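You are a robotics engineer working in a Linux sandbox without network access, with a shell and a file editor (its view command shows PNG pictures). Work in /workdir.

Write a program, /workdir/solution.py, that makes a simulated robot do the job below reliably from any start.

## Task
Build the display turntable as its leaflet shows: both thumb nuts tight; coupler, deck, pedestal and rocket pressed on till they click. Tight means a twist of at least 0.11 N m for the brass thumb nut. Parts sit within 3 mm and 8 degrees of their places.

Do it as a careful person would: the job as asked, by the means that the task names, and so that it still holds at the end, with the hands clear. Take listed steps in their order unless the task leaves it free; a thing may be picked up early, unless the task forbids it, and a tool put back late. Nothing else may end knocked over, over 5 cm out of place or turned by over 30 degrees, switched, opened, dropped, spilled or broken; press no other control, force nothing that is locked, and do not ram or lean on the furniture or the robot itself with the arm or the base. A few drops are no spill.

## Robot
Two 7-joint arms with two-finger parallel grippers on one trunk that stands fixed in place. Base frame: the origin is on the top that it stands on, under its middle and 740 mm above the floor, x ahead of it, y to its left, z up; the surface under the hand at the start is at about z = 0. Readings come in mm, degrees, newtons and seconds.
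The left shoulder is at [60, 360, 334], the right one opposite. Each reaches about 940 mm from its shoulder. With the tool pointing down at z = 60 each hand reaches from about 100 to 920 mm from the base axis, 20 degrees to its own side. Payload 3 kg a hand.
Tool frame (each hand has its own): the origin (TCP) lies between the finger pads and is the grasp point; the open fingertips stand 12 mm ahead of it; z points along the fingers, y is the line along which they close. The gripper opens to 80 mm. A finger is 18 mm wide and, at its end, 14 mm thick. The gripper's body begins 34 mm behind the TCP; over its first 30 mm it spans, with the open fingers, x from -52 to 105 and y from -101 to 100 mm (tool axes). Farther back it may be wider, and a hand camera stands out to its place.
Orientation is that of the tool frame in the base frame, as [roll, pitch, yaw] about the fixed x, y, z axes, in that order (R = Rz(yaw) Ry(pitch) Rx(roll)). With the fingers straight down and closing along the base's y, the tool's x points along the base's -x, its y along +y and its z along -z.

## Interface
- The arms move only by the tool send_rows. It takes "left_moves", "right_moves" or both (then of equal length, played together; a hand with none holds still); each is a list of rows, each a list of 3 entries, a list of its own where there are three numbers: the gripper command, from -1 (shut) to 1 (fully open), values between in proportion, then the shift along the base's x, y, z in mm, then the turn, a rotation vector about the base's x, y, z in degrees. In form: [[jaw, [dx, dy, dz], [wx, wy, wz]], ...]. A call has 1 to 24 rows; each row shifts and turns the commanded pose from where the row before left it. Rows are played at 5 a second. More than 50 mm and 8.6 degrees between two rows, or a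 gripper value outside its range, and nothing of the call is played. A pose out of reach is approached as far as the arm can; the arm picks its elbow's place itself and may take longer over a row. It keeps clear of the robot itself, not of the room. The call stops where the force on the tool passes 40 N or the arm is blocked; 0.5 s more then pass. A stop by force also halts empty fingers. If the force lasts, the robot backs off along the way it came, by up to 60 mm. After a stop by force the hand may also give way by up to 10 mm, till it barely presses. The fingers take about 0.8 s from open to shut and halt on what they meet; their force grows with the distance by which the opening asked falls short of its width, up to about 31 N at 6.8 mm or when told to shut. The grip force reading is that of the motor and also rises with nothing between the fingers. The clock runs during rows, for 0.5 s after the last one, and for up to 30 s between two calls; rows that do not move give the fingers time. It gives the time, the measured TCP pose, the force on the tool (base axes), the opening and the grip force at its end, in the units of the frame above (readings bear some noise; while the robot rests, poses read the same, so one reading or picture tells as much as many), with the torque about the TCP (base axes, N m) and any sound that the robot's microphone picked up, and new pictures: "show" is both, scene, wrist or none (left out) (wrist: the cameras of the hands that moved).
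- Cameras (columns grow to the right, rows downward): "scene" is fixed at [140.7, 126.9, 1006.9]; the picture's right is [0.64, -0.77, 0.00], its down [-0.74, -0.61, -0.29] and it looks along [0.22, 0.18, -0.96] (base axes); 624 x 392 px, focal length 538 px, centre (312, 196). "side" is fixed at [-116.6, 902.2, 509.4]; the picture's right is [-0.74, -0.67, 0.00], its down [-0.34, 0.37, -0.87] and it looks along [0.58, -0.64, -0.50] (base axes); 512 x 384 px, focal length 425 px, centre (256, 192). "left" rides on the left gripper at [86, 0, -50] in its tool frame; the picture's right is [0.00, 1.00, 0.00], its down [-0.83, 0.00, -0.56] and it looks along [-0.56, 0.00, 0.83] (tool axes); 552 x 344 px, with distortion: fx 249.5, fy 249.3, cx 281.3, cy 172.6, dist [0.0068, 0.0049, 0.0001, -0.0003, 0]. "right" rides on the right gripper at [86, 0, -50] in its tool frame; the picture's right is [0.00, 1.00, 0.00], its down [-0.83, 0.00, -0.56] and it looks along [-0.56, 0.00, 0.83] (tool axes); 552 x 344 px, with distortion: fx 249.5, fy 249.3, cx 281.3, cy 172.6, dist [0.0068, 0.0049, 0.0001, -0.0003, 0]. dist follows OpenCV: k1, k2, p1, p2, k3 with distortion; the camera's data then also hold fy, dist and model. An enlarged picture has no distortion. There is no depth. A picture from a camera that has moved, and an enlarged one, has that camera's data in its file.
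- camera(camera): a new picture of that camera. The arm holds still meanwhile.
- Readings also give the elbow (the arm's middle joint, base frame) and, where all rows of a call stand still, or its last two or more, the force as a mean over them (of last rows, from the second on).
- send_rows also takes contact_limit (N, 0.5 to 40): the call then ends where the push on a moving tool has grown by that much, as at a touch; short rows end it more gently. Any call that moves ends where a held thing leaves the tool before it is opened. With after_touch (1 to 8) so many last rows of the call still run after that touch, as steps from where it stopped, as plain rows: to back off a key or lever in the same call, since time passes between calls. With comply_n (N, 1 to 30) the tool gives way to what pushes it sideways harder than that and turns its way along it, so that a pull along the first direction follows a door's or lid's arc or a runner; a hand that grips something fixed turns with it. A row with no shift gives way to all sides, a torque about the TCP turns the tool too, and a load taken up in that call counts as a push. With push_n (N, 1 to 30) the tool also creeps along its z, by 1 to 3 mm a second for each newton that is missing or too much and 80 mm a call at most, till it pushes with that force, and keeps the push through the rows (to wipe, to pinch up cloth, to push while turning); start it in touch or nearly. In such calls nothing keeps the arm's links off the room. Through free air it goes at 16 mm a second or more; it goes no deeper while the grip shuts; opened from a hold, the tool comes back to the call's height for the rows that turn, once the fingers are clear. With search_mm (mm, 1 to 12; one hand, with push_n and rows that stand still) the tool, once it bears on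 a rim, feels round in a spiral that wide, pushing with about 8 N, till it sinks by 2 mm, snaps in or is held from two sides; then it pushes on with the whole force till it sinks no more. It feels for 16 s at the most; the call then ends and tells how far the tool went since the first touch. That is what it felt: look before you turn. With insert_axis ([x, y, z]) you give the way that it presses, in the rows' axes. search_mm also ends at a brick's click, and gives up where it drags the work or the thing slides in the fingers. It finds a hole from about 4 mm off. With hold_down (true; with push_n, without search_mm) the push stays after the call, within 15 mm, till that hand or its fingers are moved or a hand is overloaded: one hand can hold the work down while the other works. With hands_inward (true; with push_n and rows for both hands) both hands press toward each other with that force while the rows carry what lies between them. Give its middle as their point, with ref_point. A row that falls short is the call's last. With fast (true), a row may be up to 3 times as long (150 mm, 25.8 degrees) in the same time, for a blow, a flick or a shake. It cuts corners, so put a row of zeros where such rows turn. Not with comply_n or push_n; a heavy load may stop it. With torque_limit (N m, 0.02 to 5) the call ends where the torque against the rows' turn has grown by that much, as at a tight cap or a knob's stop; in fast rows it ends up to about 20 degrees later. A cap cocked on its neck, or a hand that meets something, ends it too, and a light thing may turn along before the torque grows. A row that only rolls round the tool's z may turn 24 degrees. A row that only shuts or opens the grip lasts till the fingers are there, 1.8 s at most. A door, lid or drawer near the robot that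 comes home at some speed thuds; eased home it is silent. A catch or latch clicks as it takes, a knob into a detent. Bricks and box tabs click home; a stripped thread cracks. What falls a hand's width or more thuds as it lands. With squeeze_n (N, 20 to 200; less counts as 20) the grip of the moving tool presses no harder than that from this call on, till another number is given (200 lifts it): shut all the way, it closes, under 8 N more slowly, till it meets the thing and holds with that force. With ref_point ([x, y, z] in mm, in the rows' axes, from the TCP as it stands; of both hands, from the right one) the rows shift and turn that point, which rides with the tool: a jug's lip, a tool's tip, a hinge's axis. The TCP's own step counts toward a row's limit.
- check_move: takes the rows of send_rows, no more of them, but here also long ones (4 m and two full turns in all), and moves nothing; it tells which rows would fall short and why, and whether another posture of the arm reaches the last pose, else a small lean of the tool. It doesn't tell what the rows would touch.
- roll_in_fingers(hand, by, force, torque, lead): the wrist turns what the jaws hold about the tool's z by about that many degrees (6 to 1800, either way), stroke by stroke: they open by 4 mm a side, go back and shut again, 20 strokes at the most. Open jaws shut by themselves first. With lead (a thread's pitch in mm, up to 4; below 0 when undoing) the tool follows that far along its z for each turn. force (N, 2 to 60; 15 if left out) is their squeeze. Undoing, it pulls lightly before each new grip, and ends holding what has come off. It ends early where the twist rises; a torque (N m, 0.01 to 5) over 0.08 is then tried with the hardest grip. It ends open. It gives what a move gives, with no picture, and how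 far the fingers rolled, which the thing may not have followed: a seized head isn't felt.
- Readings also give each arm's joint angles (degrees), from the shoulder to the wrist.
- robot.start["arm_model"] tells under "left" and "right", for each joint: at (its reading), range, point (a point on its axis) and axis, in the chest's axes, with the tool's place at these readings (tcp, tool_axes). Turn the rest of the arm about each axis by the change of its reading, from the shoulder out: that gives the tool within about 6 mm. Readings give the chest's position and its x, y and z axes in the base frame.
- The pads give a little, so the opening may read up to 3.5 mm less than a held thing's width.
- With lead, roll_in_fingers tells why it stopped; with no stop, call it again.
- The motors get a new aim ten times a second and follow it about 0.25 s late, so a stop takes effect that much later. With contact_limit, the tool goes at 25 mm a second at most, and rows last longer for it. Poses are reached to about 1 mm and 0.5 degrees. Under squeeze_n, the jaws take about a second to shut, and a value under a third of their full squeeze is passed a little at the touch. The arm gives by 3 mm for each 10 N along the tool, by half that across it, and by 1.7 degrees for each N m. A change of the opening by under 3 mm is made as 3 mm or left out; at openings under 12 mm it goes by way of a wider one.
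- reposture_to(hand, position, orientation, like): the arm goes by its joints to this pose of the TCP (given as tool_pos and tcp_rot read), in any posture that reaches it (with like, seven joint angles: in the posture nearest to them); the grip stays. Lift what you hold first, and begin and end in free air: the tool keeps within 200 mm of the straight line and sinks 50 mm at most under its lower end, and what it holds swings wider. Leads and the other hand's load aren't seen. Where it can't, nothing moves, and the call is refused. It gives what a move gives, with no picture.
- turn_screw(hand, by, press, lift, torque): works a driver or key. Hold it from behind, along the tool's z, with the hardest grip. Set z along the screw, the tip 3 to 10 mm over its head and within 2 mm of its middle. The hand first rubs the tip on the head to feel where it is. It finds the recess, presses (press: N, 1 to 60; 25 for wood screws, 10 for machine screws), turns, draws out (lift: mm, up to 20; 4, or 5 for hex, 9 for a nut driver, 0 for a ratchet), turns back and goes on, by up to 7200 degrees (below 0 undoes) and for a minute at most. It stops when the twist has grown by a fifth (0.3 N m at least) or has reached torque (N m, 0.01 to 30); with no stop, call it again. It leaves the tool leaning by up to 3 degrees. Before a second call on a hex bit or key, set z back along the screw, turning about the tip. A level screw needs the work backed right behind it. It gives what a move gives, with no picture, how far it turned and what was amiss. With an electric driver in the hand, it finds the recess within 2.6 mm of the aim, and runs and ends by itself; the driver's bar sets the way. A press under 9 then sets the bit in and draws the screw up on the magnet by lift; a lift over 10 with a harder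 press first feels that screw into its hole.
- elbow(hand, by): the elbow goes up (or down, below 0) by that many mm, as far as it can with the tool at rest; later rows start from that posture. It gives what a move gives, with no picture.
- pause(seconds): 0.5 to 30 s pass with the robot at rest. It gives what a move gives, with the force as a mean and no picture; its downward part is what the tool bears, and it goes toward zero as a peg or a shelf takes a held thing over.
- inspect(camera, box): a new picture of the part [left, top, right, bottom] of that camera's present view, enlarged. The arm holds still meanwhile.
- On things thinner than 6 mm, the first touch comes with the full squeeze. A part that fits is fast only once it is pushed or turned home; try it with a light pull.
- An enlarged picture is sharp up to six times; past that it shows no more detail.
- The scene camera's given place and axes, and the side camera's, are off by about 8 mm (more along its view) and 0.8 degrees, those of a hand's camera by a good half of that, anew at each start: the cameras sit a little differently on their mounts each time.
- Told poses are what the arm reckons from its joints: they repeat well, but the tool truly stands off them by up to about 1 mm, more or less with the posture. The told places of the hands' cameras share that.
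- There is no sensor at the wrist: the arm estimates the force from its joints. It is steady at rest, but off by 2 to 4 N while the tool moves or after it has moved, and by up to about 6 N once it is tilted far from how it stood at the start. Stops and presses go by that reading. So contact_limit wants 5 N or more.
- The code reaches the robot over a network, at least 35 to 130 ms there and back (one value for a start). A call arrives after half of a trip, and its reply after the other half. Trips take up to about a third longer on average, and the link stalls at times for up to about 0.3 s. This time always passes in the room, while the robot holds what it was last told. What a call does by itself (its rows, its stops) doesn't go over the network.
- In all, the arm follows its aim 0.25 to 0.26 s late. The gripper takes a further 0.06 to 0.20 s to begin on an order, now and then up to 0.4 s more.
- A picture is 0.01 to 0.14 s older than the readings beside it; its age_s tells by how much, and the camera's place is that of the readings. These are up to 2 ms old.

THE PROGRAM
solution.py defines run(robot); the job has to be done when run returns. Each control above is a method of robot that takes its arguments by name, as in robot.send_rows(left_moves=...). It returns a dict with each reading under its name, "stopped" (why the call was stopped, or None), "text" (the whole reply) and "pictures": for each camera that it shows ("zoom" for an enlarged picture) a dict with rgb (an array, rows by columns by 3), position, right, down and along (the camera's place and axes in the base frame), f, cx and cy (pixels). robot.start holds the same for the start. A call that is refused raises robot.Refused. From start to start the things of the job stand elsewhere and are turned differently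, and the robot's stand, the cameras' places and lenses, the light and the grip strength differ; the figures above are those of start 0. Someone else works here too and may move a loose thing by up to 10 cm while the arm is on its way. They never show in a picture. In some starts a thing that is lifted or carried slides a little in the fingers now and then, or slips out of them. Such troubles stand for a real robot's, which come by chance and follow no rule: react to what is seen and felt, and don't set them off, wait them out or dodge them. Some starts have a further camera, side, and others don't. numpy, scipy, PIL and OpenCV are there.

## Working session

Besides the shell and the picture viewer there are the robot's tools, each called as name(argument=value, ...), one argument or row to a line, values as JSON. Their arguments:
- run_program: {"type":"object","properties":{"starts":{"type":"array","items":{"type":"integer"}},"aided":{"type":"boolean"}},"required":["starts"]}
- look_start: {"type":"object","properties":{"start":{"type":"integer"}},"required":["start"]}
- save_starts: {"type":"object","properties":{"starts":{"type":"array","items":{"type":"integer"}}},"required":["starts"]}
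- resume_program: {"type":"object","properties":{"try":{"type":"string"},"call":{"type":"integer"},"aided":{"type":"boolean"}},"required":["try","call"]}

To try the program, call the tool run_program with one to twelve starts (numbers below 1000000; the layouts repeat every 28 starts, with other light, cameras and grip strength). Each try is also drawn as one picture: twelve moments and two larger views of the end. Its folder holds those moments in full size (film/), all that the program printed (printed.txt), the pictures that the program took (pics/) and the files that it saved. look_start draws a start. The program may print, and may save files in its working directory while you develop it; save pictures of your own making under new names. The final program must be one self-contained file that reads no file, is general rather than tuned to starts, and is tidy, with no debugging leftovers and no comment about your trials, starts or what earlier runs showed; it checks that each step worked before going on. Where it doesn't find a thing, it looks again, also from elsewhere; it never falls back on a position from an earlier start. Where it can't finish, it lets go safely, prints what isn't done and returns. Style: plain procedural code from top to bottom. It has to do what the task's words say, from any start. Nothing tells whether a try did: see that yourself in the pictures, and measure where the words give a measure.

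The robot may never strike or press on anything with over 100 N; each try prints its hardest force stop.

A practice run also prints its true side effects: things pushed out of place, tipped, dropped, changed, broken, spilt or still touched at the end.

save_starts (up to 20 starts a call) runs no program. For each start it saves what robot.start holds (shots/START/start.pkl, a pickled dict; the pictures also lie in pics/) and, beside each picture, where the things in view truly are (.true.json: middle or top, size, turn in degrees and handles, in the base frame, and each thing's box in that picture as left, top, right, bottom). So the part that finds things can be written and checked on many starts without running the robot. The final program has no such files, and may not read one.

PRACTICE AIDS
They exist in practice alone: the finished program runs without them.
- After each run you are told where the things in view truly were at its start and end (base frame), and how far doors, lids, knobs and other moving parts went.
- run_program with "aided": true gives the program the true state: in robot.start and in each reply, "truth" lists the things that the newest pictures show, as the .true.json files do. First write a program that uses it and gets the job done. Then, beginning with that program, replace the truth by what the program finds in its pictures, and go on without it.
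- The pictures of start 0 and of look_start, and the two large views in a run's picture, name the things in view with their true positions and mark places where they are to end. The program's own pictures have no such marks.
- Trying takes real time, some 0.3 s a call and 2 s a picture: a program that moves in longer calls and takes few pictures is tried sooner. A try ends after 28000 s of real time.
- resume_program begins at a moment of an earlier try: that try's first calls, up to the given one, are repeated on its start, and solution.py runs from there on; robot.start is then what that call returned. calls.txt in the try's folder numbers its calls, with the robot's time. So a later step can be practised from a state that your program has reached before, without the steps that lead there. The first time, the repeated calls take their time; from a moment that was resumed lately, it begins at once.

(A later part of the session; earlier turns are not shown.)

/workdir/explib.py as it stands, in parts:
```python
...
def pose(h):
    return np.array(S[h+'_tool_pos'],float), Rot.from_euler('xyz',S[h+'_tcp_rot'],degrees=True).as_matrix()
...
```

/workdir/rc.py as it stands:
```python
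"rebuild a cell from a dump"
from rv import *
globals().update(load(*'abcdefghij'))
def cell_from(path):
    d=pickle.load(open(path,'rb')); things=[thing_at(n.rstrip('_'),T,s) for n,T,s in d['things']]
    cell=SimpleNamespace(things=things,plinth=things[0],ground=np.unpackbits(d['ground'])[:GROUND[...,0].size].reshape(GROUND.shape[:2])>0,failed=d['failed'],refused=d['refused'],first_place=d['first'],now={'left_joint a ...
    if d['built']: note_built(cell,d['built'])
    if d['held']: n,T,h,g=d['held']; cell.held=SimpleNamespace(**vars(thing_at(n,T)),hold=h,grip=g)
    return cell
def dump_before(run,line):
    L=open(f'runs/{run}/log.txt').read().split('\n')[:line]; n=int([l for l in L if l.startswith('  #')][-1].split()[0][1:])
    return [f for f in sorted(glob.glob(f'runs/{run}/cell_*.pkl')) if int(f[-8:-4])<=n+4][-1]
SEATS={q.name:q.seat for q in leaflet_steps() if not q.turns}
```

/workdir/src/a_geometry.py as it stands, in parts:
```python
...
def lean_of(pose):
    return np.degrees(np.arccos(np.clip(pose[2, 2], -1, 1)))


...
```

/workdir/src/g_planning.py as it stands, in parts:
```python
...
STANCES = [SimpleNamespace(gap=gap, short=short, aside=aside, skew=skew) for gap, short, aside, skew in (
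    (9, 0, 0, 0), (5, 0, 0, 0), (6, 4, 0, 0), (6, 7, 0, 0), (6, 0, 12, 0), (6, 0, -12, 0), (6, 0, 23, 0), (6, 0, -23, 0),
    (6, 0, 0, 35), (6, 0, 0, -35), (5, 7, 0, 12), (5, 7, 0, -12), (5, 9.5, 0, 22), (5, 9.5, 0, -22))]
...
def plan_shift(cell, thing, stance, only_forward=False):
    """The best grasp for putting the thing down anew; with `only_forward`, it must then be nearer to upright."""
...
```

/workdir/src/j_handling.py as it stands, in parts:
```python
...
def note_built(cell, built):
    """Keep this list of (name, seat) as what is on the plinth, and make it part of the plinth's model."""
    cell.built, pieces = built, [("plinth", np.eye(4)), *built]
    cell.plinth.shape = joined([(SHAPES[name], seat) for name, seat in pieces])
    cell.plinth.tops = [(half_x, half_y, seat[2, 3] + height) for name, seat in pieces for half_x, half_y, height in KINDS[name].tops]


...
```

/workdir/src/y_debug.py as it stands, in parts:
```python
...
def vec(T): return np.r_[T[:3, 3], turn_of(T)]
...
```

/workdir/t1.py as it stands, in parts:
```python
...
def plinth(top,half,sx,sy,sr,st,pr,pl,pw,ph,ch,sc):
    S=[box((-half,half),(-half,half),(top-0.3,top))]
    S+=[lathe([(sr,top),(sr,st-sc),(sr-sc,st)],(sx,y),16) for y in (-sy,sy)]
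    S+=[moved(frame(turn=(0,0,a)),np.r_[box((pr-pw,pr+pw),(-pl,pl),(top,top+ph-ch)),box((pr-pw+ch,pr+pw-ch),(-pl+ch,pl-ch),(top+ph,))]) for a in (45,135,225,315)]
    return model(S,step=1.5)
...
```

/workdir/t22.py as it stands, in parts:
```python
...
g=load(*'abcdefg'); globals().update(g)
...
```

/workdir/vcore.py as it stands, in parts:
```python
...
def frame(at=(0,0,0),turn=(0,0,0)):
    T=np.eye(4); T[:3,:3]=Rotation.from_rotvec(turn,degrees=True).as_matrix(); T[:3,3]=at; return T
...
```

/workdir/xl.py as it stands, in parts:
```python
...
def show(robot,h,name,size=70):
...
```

```bash
cd /workdir; cat src/d_parts.py; cat src/f_arm.py
```

```text
# ---------------------------------------------------------------- what is known about the things

def grip(width, heights, closing=None, at=(0, 0), mounts=True):
    """A place for the middle of the pads. `closing` is the way across flat faces; a round grip has none."""
    return SimpleNamespace(width=width, heights=heights, closing=closing, at=at, mounts=mounts)


def end_grips(length):
    return [grip(length, (length / 2,), (0, 0, side), mounts=False) for side in (1, -1)]


def kind(colour, symmetry, rests=(), tumbles=(), tops=(), grips=(), depth=0, clicks=False, most_slant=50, easy_slant=20):
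    """What a kind of thing looks like and how it is handled.

    symmetry: how many turns round its axis look alike (0: all). rests: (tilt, roll) of its ways to lie.
    tumbles: further ways in which it may come to lie when it falls.
    tops: (half length, half width, height) of what a part could fall on. depth: how far it slides onto its seat.
    most_slant: how far the fingers may lean from its axis while it is mounted; up to easy_slant no regrasp is worth it.
    """
    return SimpleNamespace(colour=colour, symmetry=symmetry, rests=[(0, 0), *rests], tumbles=list(tumbles), tops=tops,
                           grips=grips, depth=depth, clicks=clicks, most_slant=most_slant, easy_slant=easy_slant)


KINDS = {
    "plinth": kind("white", 4, tops=[(90, 90, TOP)]),
    "leaflet": kind("white", 1),
    "rack": kind("black", 2, tops=[(60, 13, 7.8)]),
    "spacer": kind("blue", 0, [(90, 0)], depth=30, grips=[grip(12.4, (15.5, 17.5, 19.5)), *end_grips(19.5)]),
    "motor": kind("teal", 1, [], [(162, 0), (90, 144), (90, 216), (121, 144), (121, 216)], depth=10.5, grips=[
        grip(26.4, (11.5, 14, 17), (0, 1, 0), (30, 0)), grip(26.4, (11.5, 14, 17, 20), (0, -1, 0), (30, 0), mounts=False),
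        grip(6.6, (35, 37.5, 40), at=(-14, 0), mounts=False), grip(48, (8, 4, 0), mounts=False)]),
    "nut": kind("brass", 0, [(90, 0), (180, 0)], [(51, 0)], depth=4, most_slant=3, grips=[
        grip(18, (12.5, 14, 15.5, 17)), grip(18, (7.5, 2, -0.5, -2), mounts=False), *end_grips(12.7)]),
    "post": kind("black", 2, [(90, 0), (90, 90)], depth=8.3, grips=[
        *(grip(20, (15.5, 18, 21), (side, 0, 0)) for side in (1, -1)), *(grip(14, (16, 21, 26), (0, side, 0)) for side in (1, -1)),
        *end_grips(41)]),
    "coupler": kind("black", 4, [], [(90, 45), (155, 45), (180, 0)], depth=8, clicks=True, grips=[
        grip(9.8, (23, 25, 27, 28.5)), grip(16.8, (3, 0, -2.5), mounts=False)]),
    "deck": kind("card", 0, tops=[(70, 70, 4)], depth=11.8, clicks=True, grips=[grip(30, (13.5, 16, 18.5))]),
    "pedestal": kind("black", 0, [(90, 0)], [(131, 0)], depth=15, clicks=True, grips=[
        grip(43.8, (11.5, 14, 17)), grip(8, (40, 43), mounts=False)]),
    "rocket": kind("red", 4, [(102, 0), (95, 45)], depth=11, clicks=True, most_slant=62, easy_slant=62, grips=[
        grip(25, (46, 50, 54.5))]),
}
FALLS = {name: falls_of(SHAPES[name]) for name, known in KINDS.items() if known.grips}
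NUT_LOOSE, NUT_TIGHT, THREAD_PITCH, NUT_OPENING, NUT_TORQUE = 52.1, 47.9, 0.7, 24, 0.16
FREE_TURN = 2136  # so far a nut spins down its thread before it can touch the motor's ear


def leaflet_steps():
    """Each part with its seat on the plinth, in the leaflet's order. The nuts are gone over twice, as one can ease the other."""
    def steps(name, seats, turns=False, free_turn=0):
        return [SimpleNamespace(name=name, seat=seat, turns=turns, free_turn=free_turn) for seat in seats]

    def on_studs(height):
        return [frame((*stud, height)) for stud in STUDS]

    return (steps("spacer", on_studs(TOP)) + steps("motor", [frame((14, 0, 28))]) + steps("nut", on_studs(NUT_LOOSE))
            + steps("nut", on_studs(NUT_TIGHT), turns=True, free_turn=FREE_TURN) + steps("nut", on_studs(NUT_TIGHT), turns=True)
            + steps("post", [spin(45 + 90 * k) @ frame((68, 0, 26.8), (0, 0, 90)) for k in range(4)])
            + steps("coupler", [frame((0, 0, 55))]) + steps("deck", [frame((0, 0, 68.7))])
            + steps("pedestal", [frame((0, 0, 72.5))]) + steps("rocket", [frame((0, 0, 102.4))]))


# ---------------------------------------------------------------- the left arm: postures and the room round it

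SHOULDER = np.array([60.0, 360.0, 334.0])
SIGNS = np.array([-1, 1, -1, 1, -1, 1, -1])
LIMITS = np.array([(-164, 164), (-99, 99), (-164, 164), (6, 174), (-164, 164), (-33, 179), (-209, 119)])
UPPER_ARM, FOREARM, ELBOW_OFFSET, WRIST_OFFSET, HAND_LENGTH = 316, 384, 82.5, 88, 207
HAND_BOXES = np.array([[(-26, -104, -60), (26, 104, -32)], [(-34, -104, -110), (34, 104, -60)], [(70, -18, -82), (108, 18, -38)],
                       [(-54, -18, -90), (-28, 18, -46)], [(30, -18, -110), (90, 18, -60)]])
HAND_CORNERS = np.vstack([box(*corners.T) for corners in np.r_[HAND_BOXES, finger_boxes(40)]])
HAND_BALLS = np.array([(0, y * share, z, radius) for y, z, radius in ((73, -53, 23), (58, -97, 33)) for share in (-1, -0.33, 0.33, 1)]
                      + [(93, 0, -59, 12), (-40, 0, -68, 18)])
# What the arm keeps clear of: its own base, the trunk and the base of the right arm, as (x, y, z, radius).
FIXED_BALLS = np.array([(65, 354, 0, 106), (65, 354, 40, 108), (65, 354, 85, 103), (65, 354, 119, 104), (-20, 360, 44, 103),
                        (60, 360, 174, 84), (60, 360, 214, 85), (30, 0, 20, 62), (30, 0, 100, 62)]
                       + [(30, 0, z, 24) for z in range(160, 900, 40)] + [(60, -360, z, 110) for z in range(0, 700, 100)])
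LOW_HOVER, HOVER, LOW_TRAVEL, TRAVEL = 45, 70, 105, 175
WIDE_OPEN = 80


def cheapest(options):
    return min((option for option in options if option and option.cost < np.inf), key=lambda option: option.cost, default=None)


def angle_round(axis, a, b):
    return np.degrees(np.arctan2((cross(a, b) * axis).sum(-1), (a * b).sum(-1)))


def links(joints):
    """For rows of joint angles: the seven joint axes, the elbow, the wrist and the tool's pose."""
    angles = np.radians(joints * SIGNS).T[..., None]
    axes = [np.array([0.0, 1.0, 0.0]), UP + np.zeros((len(joints), 3))]
    for angle in angles[:6]:
        axes.append(axes[-2] * np.cos(angle) + cross(axes[-1], axes[-2]) * np.sin(angle))
    upper, hinge, fore, pitch, z = axes[3:]
    outward = cross(pitch, z)
    x = outward * np.cos(angles[6]) + cross(z, outward) * np.sin(angles[6])
    elbow = SHOULDER + UPPER_ARM * upper + ELBOW_OFFSET * cross(hinge, upper)
    wrist = elbow + FOREARM * fore - ELBOW_OFFSET * cross(hinge, fore)
    tool = np.tile(np.eye(4), (len(joints), 1, 1))
    tool[:, :3] = np.stack([x, cross(z, x), z, wrist + HAND_LENGTH * z - WRIST_OFFSET * outward], 2)
    return np.stack(axes[1:], 1), elbow, wrist, tool


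def postures(pose):
    """Rows of joint angles that put the tool at this pose, a few for each angle of the last joint."""
    last, branch, side = np.array(np.meshgrid(np.arange(*LIMITS[6], 4), (1, -1), (1, -1))).reshape(3, -1, 1)
    x, y, z, at = pose[:3].T
    outward = np.cos(np.radians(last)) * x + np.sin(np.radians(last)) * y
    pitch, reach = cross(z, outward), at - HAND_LENGTH * z + WRIST_OFFSET * outward - SHOULDER
    a, b, c = np.hypot(UPPER_ARM, ELBOW_OFFSET), np.hypot(FOREARM, ELBOW_OFFSET), norm(reach, axis=1, keepdims=True)
    along, slant = reach / c, (reach / c * pitch).sum(1, keepdims=True)
    with np.errstate(invalid="ignore", divide="ignore"):
        at_wrist = np.arccos((b * b + c * c - a * a) / (2 * b * c)) + np.arctan2(ELBOW_OFFSET, FOREARM)
        at_shoulder = np.arccos((a * a + c * c - b * b) / (2 * a * c)) + np.arctan2(ELBOW_OFFSET, UPPER_ARM)
        share, across = -slant / np.tan(at_wrist) / np.sqrt(1 - slant ** 2), unit(pitch - slant * along)
        across = share * across + branch * np.sqrt(1 - share ** 2) * cross(along, across)
        fore, upper = np.cos(at_wrist) * along + np.sin(at_wrist) * across, np.cos(at_shoulder) * along - np.sin(at_shoulder) * across
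        hinge, swing = cross(along, across), side * unit(cross(UP, upper))
        joints = SIGNS * np.c_[angle_round(UP, np.array([0, 1, 0]), swing), angle_round(swing, UP, upper),
                               angle_round(upper, swing, hinge), angle_round(hinge, upper, fore), angle_round(fore, hinge, pitch),
                               angle_round(pitch, fore, z), -last]
        return joints[((joints > LIMITS[:, 0]) & (joints < LIMITS[:, 1])).all(1)]


def follow(joints, pose):
    """Where rows of joint angles end up when the tool moves on to a nearby pose, and whether each gets there smoothly."""
    smooth = True
    for share in (1 / 4, 1 / 3, 1 / 2, 1, 1):
        axes, elbow, wrist, tool = links(joints)
        pivots = np.stack([SHOULDER + 0 * elbow] * 3 + [elbow, wrist, wrist, tool[:, :3, 3]], 1)
        slopes = np.concatenate([cross(axes, tool[:, None, :3, 3] - pivots), 200 * axes], 2) * SIGNS[:, None]
        error = np.c_[pose[:3, 3] - tool[:, :3, 3], 100 * cross(tool[:, :3, :3].transpose(0, 2, 1), pose[:3, :3].T).sum(1)]
        step = share * np.degrees(slopes @ np.linalg.solve(slopes.transpose(0, 2, 1) @ slopes + 20 * np.eye(6), error[..., None]))[..., 0]
        joints = joints + step
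        smooth &= ((abs(step) < 10) & (joints > LIMITS[:, 0] + 1) & (joints < LIMITS[:, 1] - 1)).all(1)
    return joints, smooth & (norm(error, axis=1) < 3)


def balls(centres, radii):
    return np.dstack([np.stack(centres, 1), np.tile(radii, (len(centres[0]), 1))])


def arm_room(joints, around, travelling=False, carried=None):
    """For rows of joint angles: how far (mm, or degrees) the arm stays from its limits, from itself and from what is around.

    The robot wants more room when it is travelling by its joints. The hand counts against the things
    around only where `carried` gives the points of its load (which may be none).
    """
    axes, elbow, wrist, tool = links(joints)
    _, swing, upper, hinge, fore, pitch, z = axes.transpose(1, 0, 2)
    flange = tool[:, :3, 3] - HAND_LENGTH * z
    shoulder = balls([SHOULDER + 35 * swing - 70 * UP] + [SHOULDER + d * swing for d in (-68, 0, 68)]
                     + [SHOULDER + d * upper for d in (70, 130, 190)], [72] + [75] * 6)
    lower_arm = balls([elbow + d * hinge for d in (-55, 55)] + [wrist - d * fore for d in (310, 260, 210)], [55] * 5)
    wrist = balls([wrist - d * fore - 80 * pitch for d in (160, 110, 60)] + [wrist + d * pitch for d in (-75, -30, 15)]
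                  + [flange + d * z for d in (-19, 15, 65)], [30, 45, 40, 36, 36, 64, 53, 36, 36])
    fingers = [(0, side * (around.opening / 2 + 5), -8, 13) for side in (1, -1)]
    hand = np.r_[HAND_BALLS, fingers, np.zeros((0, 4)) if carried is None else np.c_[carried, np.full(len(carried), 3)]]
    hand = balls((tool[:, :3, :3] @ hand[:, :3].T + tool[:, :3, 3:]).transpose(2, 0, 1), hand[:, 3])

    def gaps(a, b):
        distance = np.sqrt(sum((a[:, :, None, k] - b[:, None, :, k]) ** 2 for k in range(3)))
        return (distance - a[:, :, None, 3] - b[:, None, :, 3]).min((1, 2))

    def from_obstacles(a):
        return (np.minimum(around.tree.query(a[..., :3], distance_upper_bound=135)[0], a[..., 2]) - a[..., 3]).min(1) - 22

    far = np.hstack([wrist, hand])
    whole = np.hstack([lower_arm, far])
    return np.min([np.minimum(joints - LIMITS[:, 0], LIMITS[:, 1] - joints).min(1) * 2 - 8 * travelling,
                   gaps(far, shoulder) - 20 * travelling, gaps(wrist[:, 1:2], shoulder[:, [1, 3]]) - 23,
                   gaps(whole, FIXED_BALLS[None]) - 5 * travelling, around.wall - (whole[..., 0] + whole[..., 3]).max(1) - 25,
                   from_obstacles(lower_arm) - 40, from_obstacles(wrist if carried is None else far),
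                   abs(joints[:, None] - around.refused).max(2).min(1) - 20 * travelling], axis=0)


def hand_room(points, pose, opening, heights=(0,)):
    """How far the hand stays from these points, at this pose and at these heights above it."""
    boxes = np.r_[HAND_BOXES, finger_boxes(opening)]
    corners = moved(pose, HAND_CORNERS)
    points = points[((points > corners.min(0) - 12) & (points < corners.max(0) + (12, 12, 12 + max(heights)))).all(1)]
    points = np.vstack([points - height * UP for height in heights])
    points = moved(inv(pose), points[points[:, 2] > corners[:, 2].min() - 12])
    outside = np.maximum(boxes[:, None, 0] - points, points - boxes[:, None, 1])
    return norm(np.maximum(outside, 0), axis=2).min(initial=12)


def lowest_of_hand(pose):
    return moved(pose, HAND_CORNERS)[:, 2].min()


def posture_cost(joints, room, around):
    return (0.15 * abs(joints[:, 2]) + 0.03 * abs(joints - around.joints).sum(1) + np.maximum(0, 15 - room)
            + 12 * np.maximum(0, 5 - room) + np.where(room > 0, 0, np.inf))


def walk(joints, room, poses, around):
    """Follow these tool poses from rows of joint angles; yields each pose with the rows there and their least room so far."""
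    for pose in poses:
        joints, room, alive = joints.copy(), room.copy(), room > 0
        if alive.any():
            joints[alive], reached = follow(joints[alive], pose)
            room[alive] = np.where(reached, np.minimum(room[alive], arm_room(joints[alive], around)), -np.inf)
        yield pose, joints, room


def way_down(pose, around, turns=(), least=LOW_HOVER):
    """The best way to come down on this tool pose and to turn there: the posture to start from, the place to hover, the cost.

    Near the arm's own base there is no room overhead, so the hand comes in from farther out, and if need be only `least` above.
    """
    joints = postures(pose)
    room = np.where(abs(joints[:, 2]) < 120, arm_room(joints, around), -np.inf) if len(joints) else np.zeros(0)
    joints, room, options = joints[room > 0], room[room > 0], []
    if not len(joints):
        return None
    for _, _, room in walk(joints, room, [pose @ spin(turn) for turn in turns], around):
        pass
    usual, most = max(LOW_HOVER, LOW_TRAVEL - pose[2, 3]), max(HOVER + 20, TRAVEL - pose[2, 3])
    outward = 35 * unit((pose[:3, 3] - SHOULDER) * (1 - UP)) + 20 * UP
    for detour, height, step in ((0, usual, (most - usual) / 3 * UP), (12, usual, outward), (40, least, outward)):
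        if room.max() <= 0 or any(option.cost < 50 for option in options):
            break
        *_, (low, *there) = walk(joints, room, [raised(pose, share * height) for share in (0.5, 1)], around)
        for entry, start, left in walk(*there, [frame(k * step) @ low for k in range(4)], around):
            if left.max() <= 0 or detour and hand_room(around.points, entry, around.opening) < 6:
                break
            cost = posture_cost(start, np.minimum(left, arm_room(start, around, travelling=True)), around)
            cost += detour + 0.15 * max(0, pose[2, 3] + most - entry[2, 3]) + 2 * max(0, LOW_TRAVEL - entry[2, 3])
            hover = raised(pose, min(HOVER, (low if detour else entry)[2, 3] - pose[2, 3]))
            options.append(SimpleNamespace(cost=cost.min(), joints=start[cost.argmin()], pose=pose, hover=hover))
    return cheapest(options)


def between(start, goal):
    return np.linspace(start, goal, int(abs(goal - start).max() / 3) + 2)


def near_room(joints, around, carried):
    """For rows of joint angles: exactly how far the hand and its load stay from the things around, up to 12 mm."""
    tools = links(joints)[3]
    load = [around.fine_tree.query(moved(tool, carried), distance_upper_bound=12)[0].min(initial=12) for tool in tools]
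    return np.minimum(load, [hand_room(around.points, tool, around.opening) for tool in tools])


def route(goal, around, carried):
    """Postures to go through, joint by joint, so that the arm and its load stay clear and the hand stays high.

    Where an end of the way is cramped, that much less room will do near it.
    """
    def clear(joints):
        at = links(joints)[3][:, :3, 3]
        from_ends = norm(at[:, None] - ends, axis=2)
        room = arm_room(joints, around, True, carried)
        if at[:, 2].min() < ends[:, 2].min(initial=TRAVEL) - 25 or (room + (lack - 0.1 * from_ends).max(1, initial=0)).min() < -2:
            return False
        needed = (room_at_ends - 1 + 0.1 * from_ends).min(1, initial=11)
        return room.min() > 0 or (near_room(joints[room <= 0], around, carried) > needed[room <= 0]).all()

    start, chance = around.joints, np.random.default_rng(len(around.refused))
    both, around = np.array([start, goal]), changed(around, fine_tree=cKDTree(around.points))
    ends, lack, room_at_ends = links(both)[3][:, :3, 3], -arm_room(both, around, True, carried), near_room(both, around, carried)
    detours = [[]] + [[start + (goal - start) * chance.uniform(0.1, 0.9) + chance.normal(0, spread, 7) * (1, 1, 0.5, 1, 1, 1, 1)]
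                      for spread in np.linspace(5, 45, 600)]
    for detour in detours:
        stops = [start, *(np.clip(joints, LIMITS[:, 0] + 8, LIMITS[:, 1] - 8) for joints in detour), goal]
        if clear(np.array(stops)) and all(clear(between(a, b)) for a, b in zip(stops, stops[1:])):
            return [joints for a, b in zip(stops, stops[1:]) for joints in legs(a, b)]
    raise RuntimeError("there is no clear way for the arm")


def legs(start, goal):
    """Cut a joint move into pieces over which the tool goes nearly straight."""
    path = links(between(start, goal))[3][:, :3, 3]
    off_line = norm(cross(path - path[0], unit(path[-1] - path[0])), axis=1).max()
    past_end = norm(path - path[0], axis=1).max() - norm(path[-1] - path[0])
    if max(off_line, past_end) < 130 and path[:, 2].min() > path[[0, -1], 2].min() - 30:
        return [goal]
    return legs(start, (start + goal) / 2) + legs((start + goal) / 2, goal)
```

```bash
cd /workdir; export OMP_NUM_THREADS=1 OPENBLAS_NUM_THREADS=1; cat > t54.py <<'E'
from rc import *
import glob
for f in ['0570','0605','0640','0676','0754','0789']:
    cell=cell_from(f'runs/048_start358/cell_{f}.pkl')
    print(f,[show(t) for t in cell.things if t.name in('post','plinth')], [n for n,s in cell.built])
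print([show(t) for t in cell.things]); print(vec(cell.first_place))
E
python t54.py; ls runs/048_start358/*.png runs/048_start358/film | head -30; ls runs | tail -30
```

```text
0570 ['plinth [340. 192.  31.] lean0 s1.00', 'post [496. 246.  21.] lean0 s0.42', 'post [453. 368.  21.] lean0 s0.52', 'post [456. 237.  21.] lean0 s0.45', 'post [160. 313.  21.] lean0 s0.49'] ['spacer', 'spacer', 'motor', 'nut', 'nut']
0605 ['plinth [340. 192.  34.] lean0 s1.00', 'post [496. 246.  21.] lean0 s0.42', 'post [457. 237.  21.] lean0 s0.39', 'post [160. 313.  21.] lean0 s0.49'] ['spacer', 'spacer', 'motor', 'nut', 'nut', 'post']
0640 ['plinth [340. 192.  34.] lean0 s1.00', 'post [497. 248.  21.] lean0 s0.41', 'post [160. 313.  21.] lean0 s0.49'] ['spacer', 'spacer', 'motor', 'nut', 'nut', 'post', 'post']
0676 ['plinth [340. 192.  33.] lean0 s1.00', 'post [160. 313.  21.] lean0 s0.49'] ['spacer', 'spacer', 'motor', 'nut', 'nut', 'post', 'post', 'post']
0754 ['plinth [340. 192.  33.] lean0 s1.00', 'post [160. 314.  21.] lean0 s0.62'] ['spacer', 'spacer', 'motor', 'nut', 'nut', 'post', 'post', 'post']
0789 ['plinth [340. 192.  34.] lean0 s1.00', 'post [160. 313.  21.] lean0 s0.57'] ['spacer', 'spacer', 'motor', 'nut', 'nut', 'post', 'post', 'post']
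['plinth [340. 192.  34.] lean0 s1.00', 'leaflet [633. 170. 133.] lean0 s1.00', 'rack [390. 375.   7.] lean0 s0.73', 'deck [156.  -8.   9.] lean0 s0.70', 'pedestal [ 286. -101.   20.] lean0 s0.68', 'coupler [479. 463.  13.] lean0 s0.66', 'rocket [429. -15.  15.] lean102 s0.65', 'post [160. 313.  21.] lean0 s0.57']
[338.65 191.68  -0.47  -0.    -0.   -88.41]
runs/048_start358/film.png

runs/048_start358/film:
00_0s.png
01_116s.png
02_234s.png
03_558s.png
04_950s.png
05_1470s.png
06_2008s.png
07_2802s.png
08_3468s.png
09_4278s.png
10_5003s.png
11_5888s.png
046_start338
046_start339
046_start340
046_start341
046_start342
046_start343
047_start344
047_start345
047_start346
047_start347
047_start348
047_start349
047_start350
047_start351
047_start352
047_start353
047_start354
047_start355
048_start356
048_start357
048_start358
048_start359
048_start360
048_start361
048_start362
048_start363
048_start364
048_start365
048_start366
048_start367
```

View /workdir/runs/048_start358/film.png

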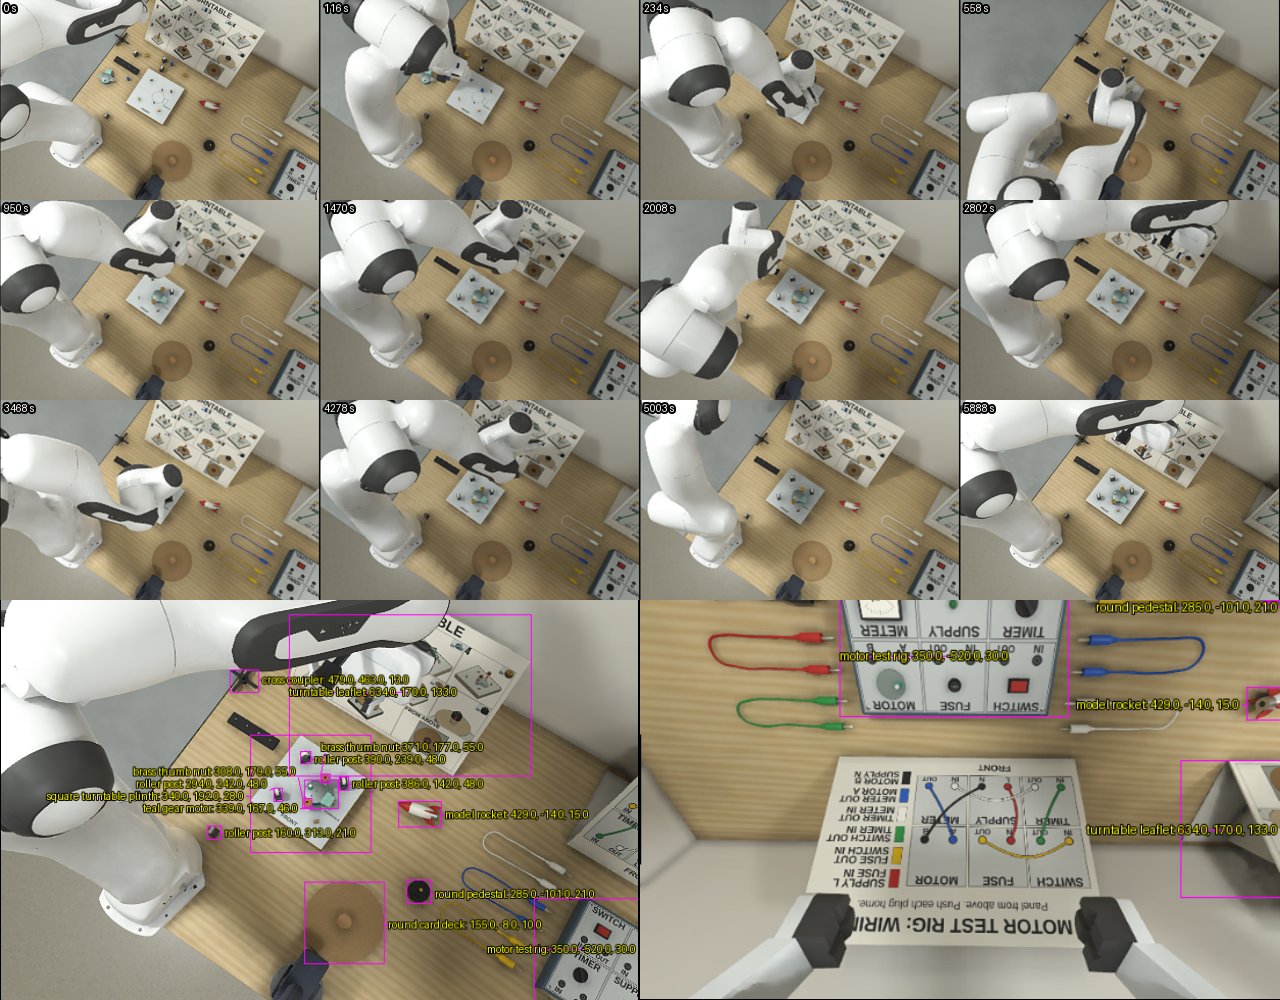

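```bash
cd /workdir; export OMP_NUM_THREADS=1 OPENBLAS_NUM_THREADS=1; cat > t55.py <<'E'
from rc import *
cell=cell_from(f'runs/048_start358/cell_{sys.argv[1]}.pkl')
th=[t for t in cell.things if t.name=='post' and t.pose[0,3]<200][0]
built=cell.built; P0=cell.plinth.pose.copy()
print(vec(th.pose))
for label,b in (('bare',[]),('motor',built[:5]),('all',built))[:3 if len(built)>5 else 2]:
    note_built(cell,b)
    for dx,dy in ((0,0),(20,0),(37,0),(0,-20),(0,-37),(32,-32),(45,0),(0,-45),(-20,-37)):
        cell.plinth.pose=frame((dx,dy,0))@P0; t=time.time()
        r=[(k,round(g.cost),int(lean_of(g.pose).round()),vec(g.pose)[:3].round()) for k in (10,11,12,13) for g in [plan_shift(cell,th,STANCES[k])] if g]
        print(label,dx,dy,r,round(time.time()-t,1),flush=True)
E
timeout 550 python t55.py 0789 > o1.txt & timeout 550 python t55.py 0570 > o2.txt; wait; cat o1.txt o2.txt
```

```text
[160.08 313.33   0.     0.    -0.   178.25]
bare 0 0 [] 1.6
bare 20 0 [] 1.6
bare 37 0 [(13, 115, 120, array([172., 308.,  28.]))] 1.5
bare 0 -20 [] 1.7
bare 0 -37 [] 1.6
bare 32 -32 [(13, 115, 120, array([172., 308.,  28.]))] 1.5
bare 45 0 [(13, 115, 120, array([172., 308.,  28.]))] 1.5
bare 0 -45 [(13, 118, 120, array([172., 308.,  28.]))] 1.6
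bare -20 -37 [(13, 131, 120, array([172., 308.,  28.]))] 1.6
motor 0 0 [] 1.7
motor 20 0 [] 1.7
motor 37 0 [(13, 115, 120, array([172., 308.,  28.]))] 1.7
motor 0 -20 [] 1.7
motor 0 -37 [] 1.7
motor 32 -32 [(13, 115, 120, array([172., 308.,  28.]))] 1.5
motor 45 0 [(13, 115, 120, array([172., 308.,  28.]))] 1.4
motor 0 -45 [(13, 118, 120, array([172., 308.,  28.]))] 1.5
motor -20 -37 [(13, 131, 120, array([172., 308.,  28.]))] 1.6
all 0 0 [] 1.6
all 20 0 [] 1.6
all 37 0 [] 1.4
all 0 -20 [] 1.7
all 0 -37 [] 1.6
all 32 -32 [] 1.4
all 45 0 [] 1.4
all 0 -45 [] 1.6
all -20 -37 [] 1.6
[160.35 313.23  -0.    -0.     0.    -2.44]
bare 0 0 [] 1.6
bare 20 0 [] 1.5
bare 37 0 [(13, 110, 120, array([172., 308.,  28.]))] 1.6
bare 0 -20 [] 1.7
bare 0 -37 [] 1.6
bare 32 -32 [(13, 110, 120, array([172., 308.,  28.]))] 1.6
bare 45 0 [(13, 110, 120, array([172., 308.,  28.]))] 1.6
bare 0 -45 [(13, 114, 120, array([172., 308.,  28.]))] 1.7
bare -20 -37 [] 1.7
motor 0 0 [] 1.8
motor 20 0 [] 1.7
motor 37 0 [(13, 110, 120, array([172., 308.,  28.]))] 1.7
motor 0 -20 [] 1.8
motor 0 -37 [] 1.7
motor 32 -32 [(13, 110, 120, array([172., 308.,  28.]))] 1.6
motor 45 0 [(13, 110, 120, array([172., 308.,  28.]))] 1.6
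motor 0 -45 [(13, 114, 120, array([172., 308.,  28.]))] 1.7
motor -20 -37 [] 1.7
```

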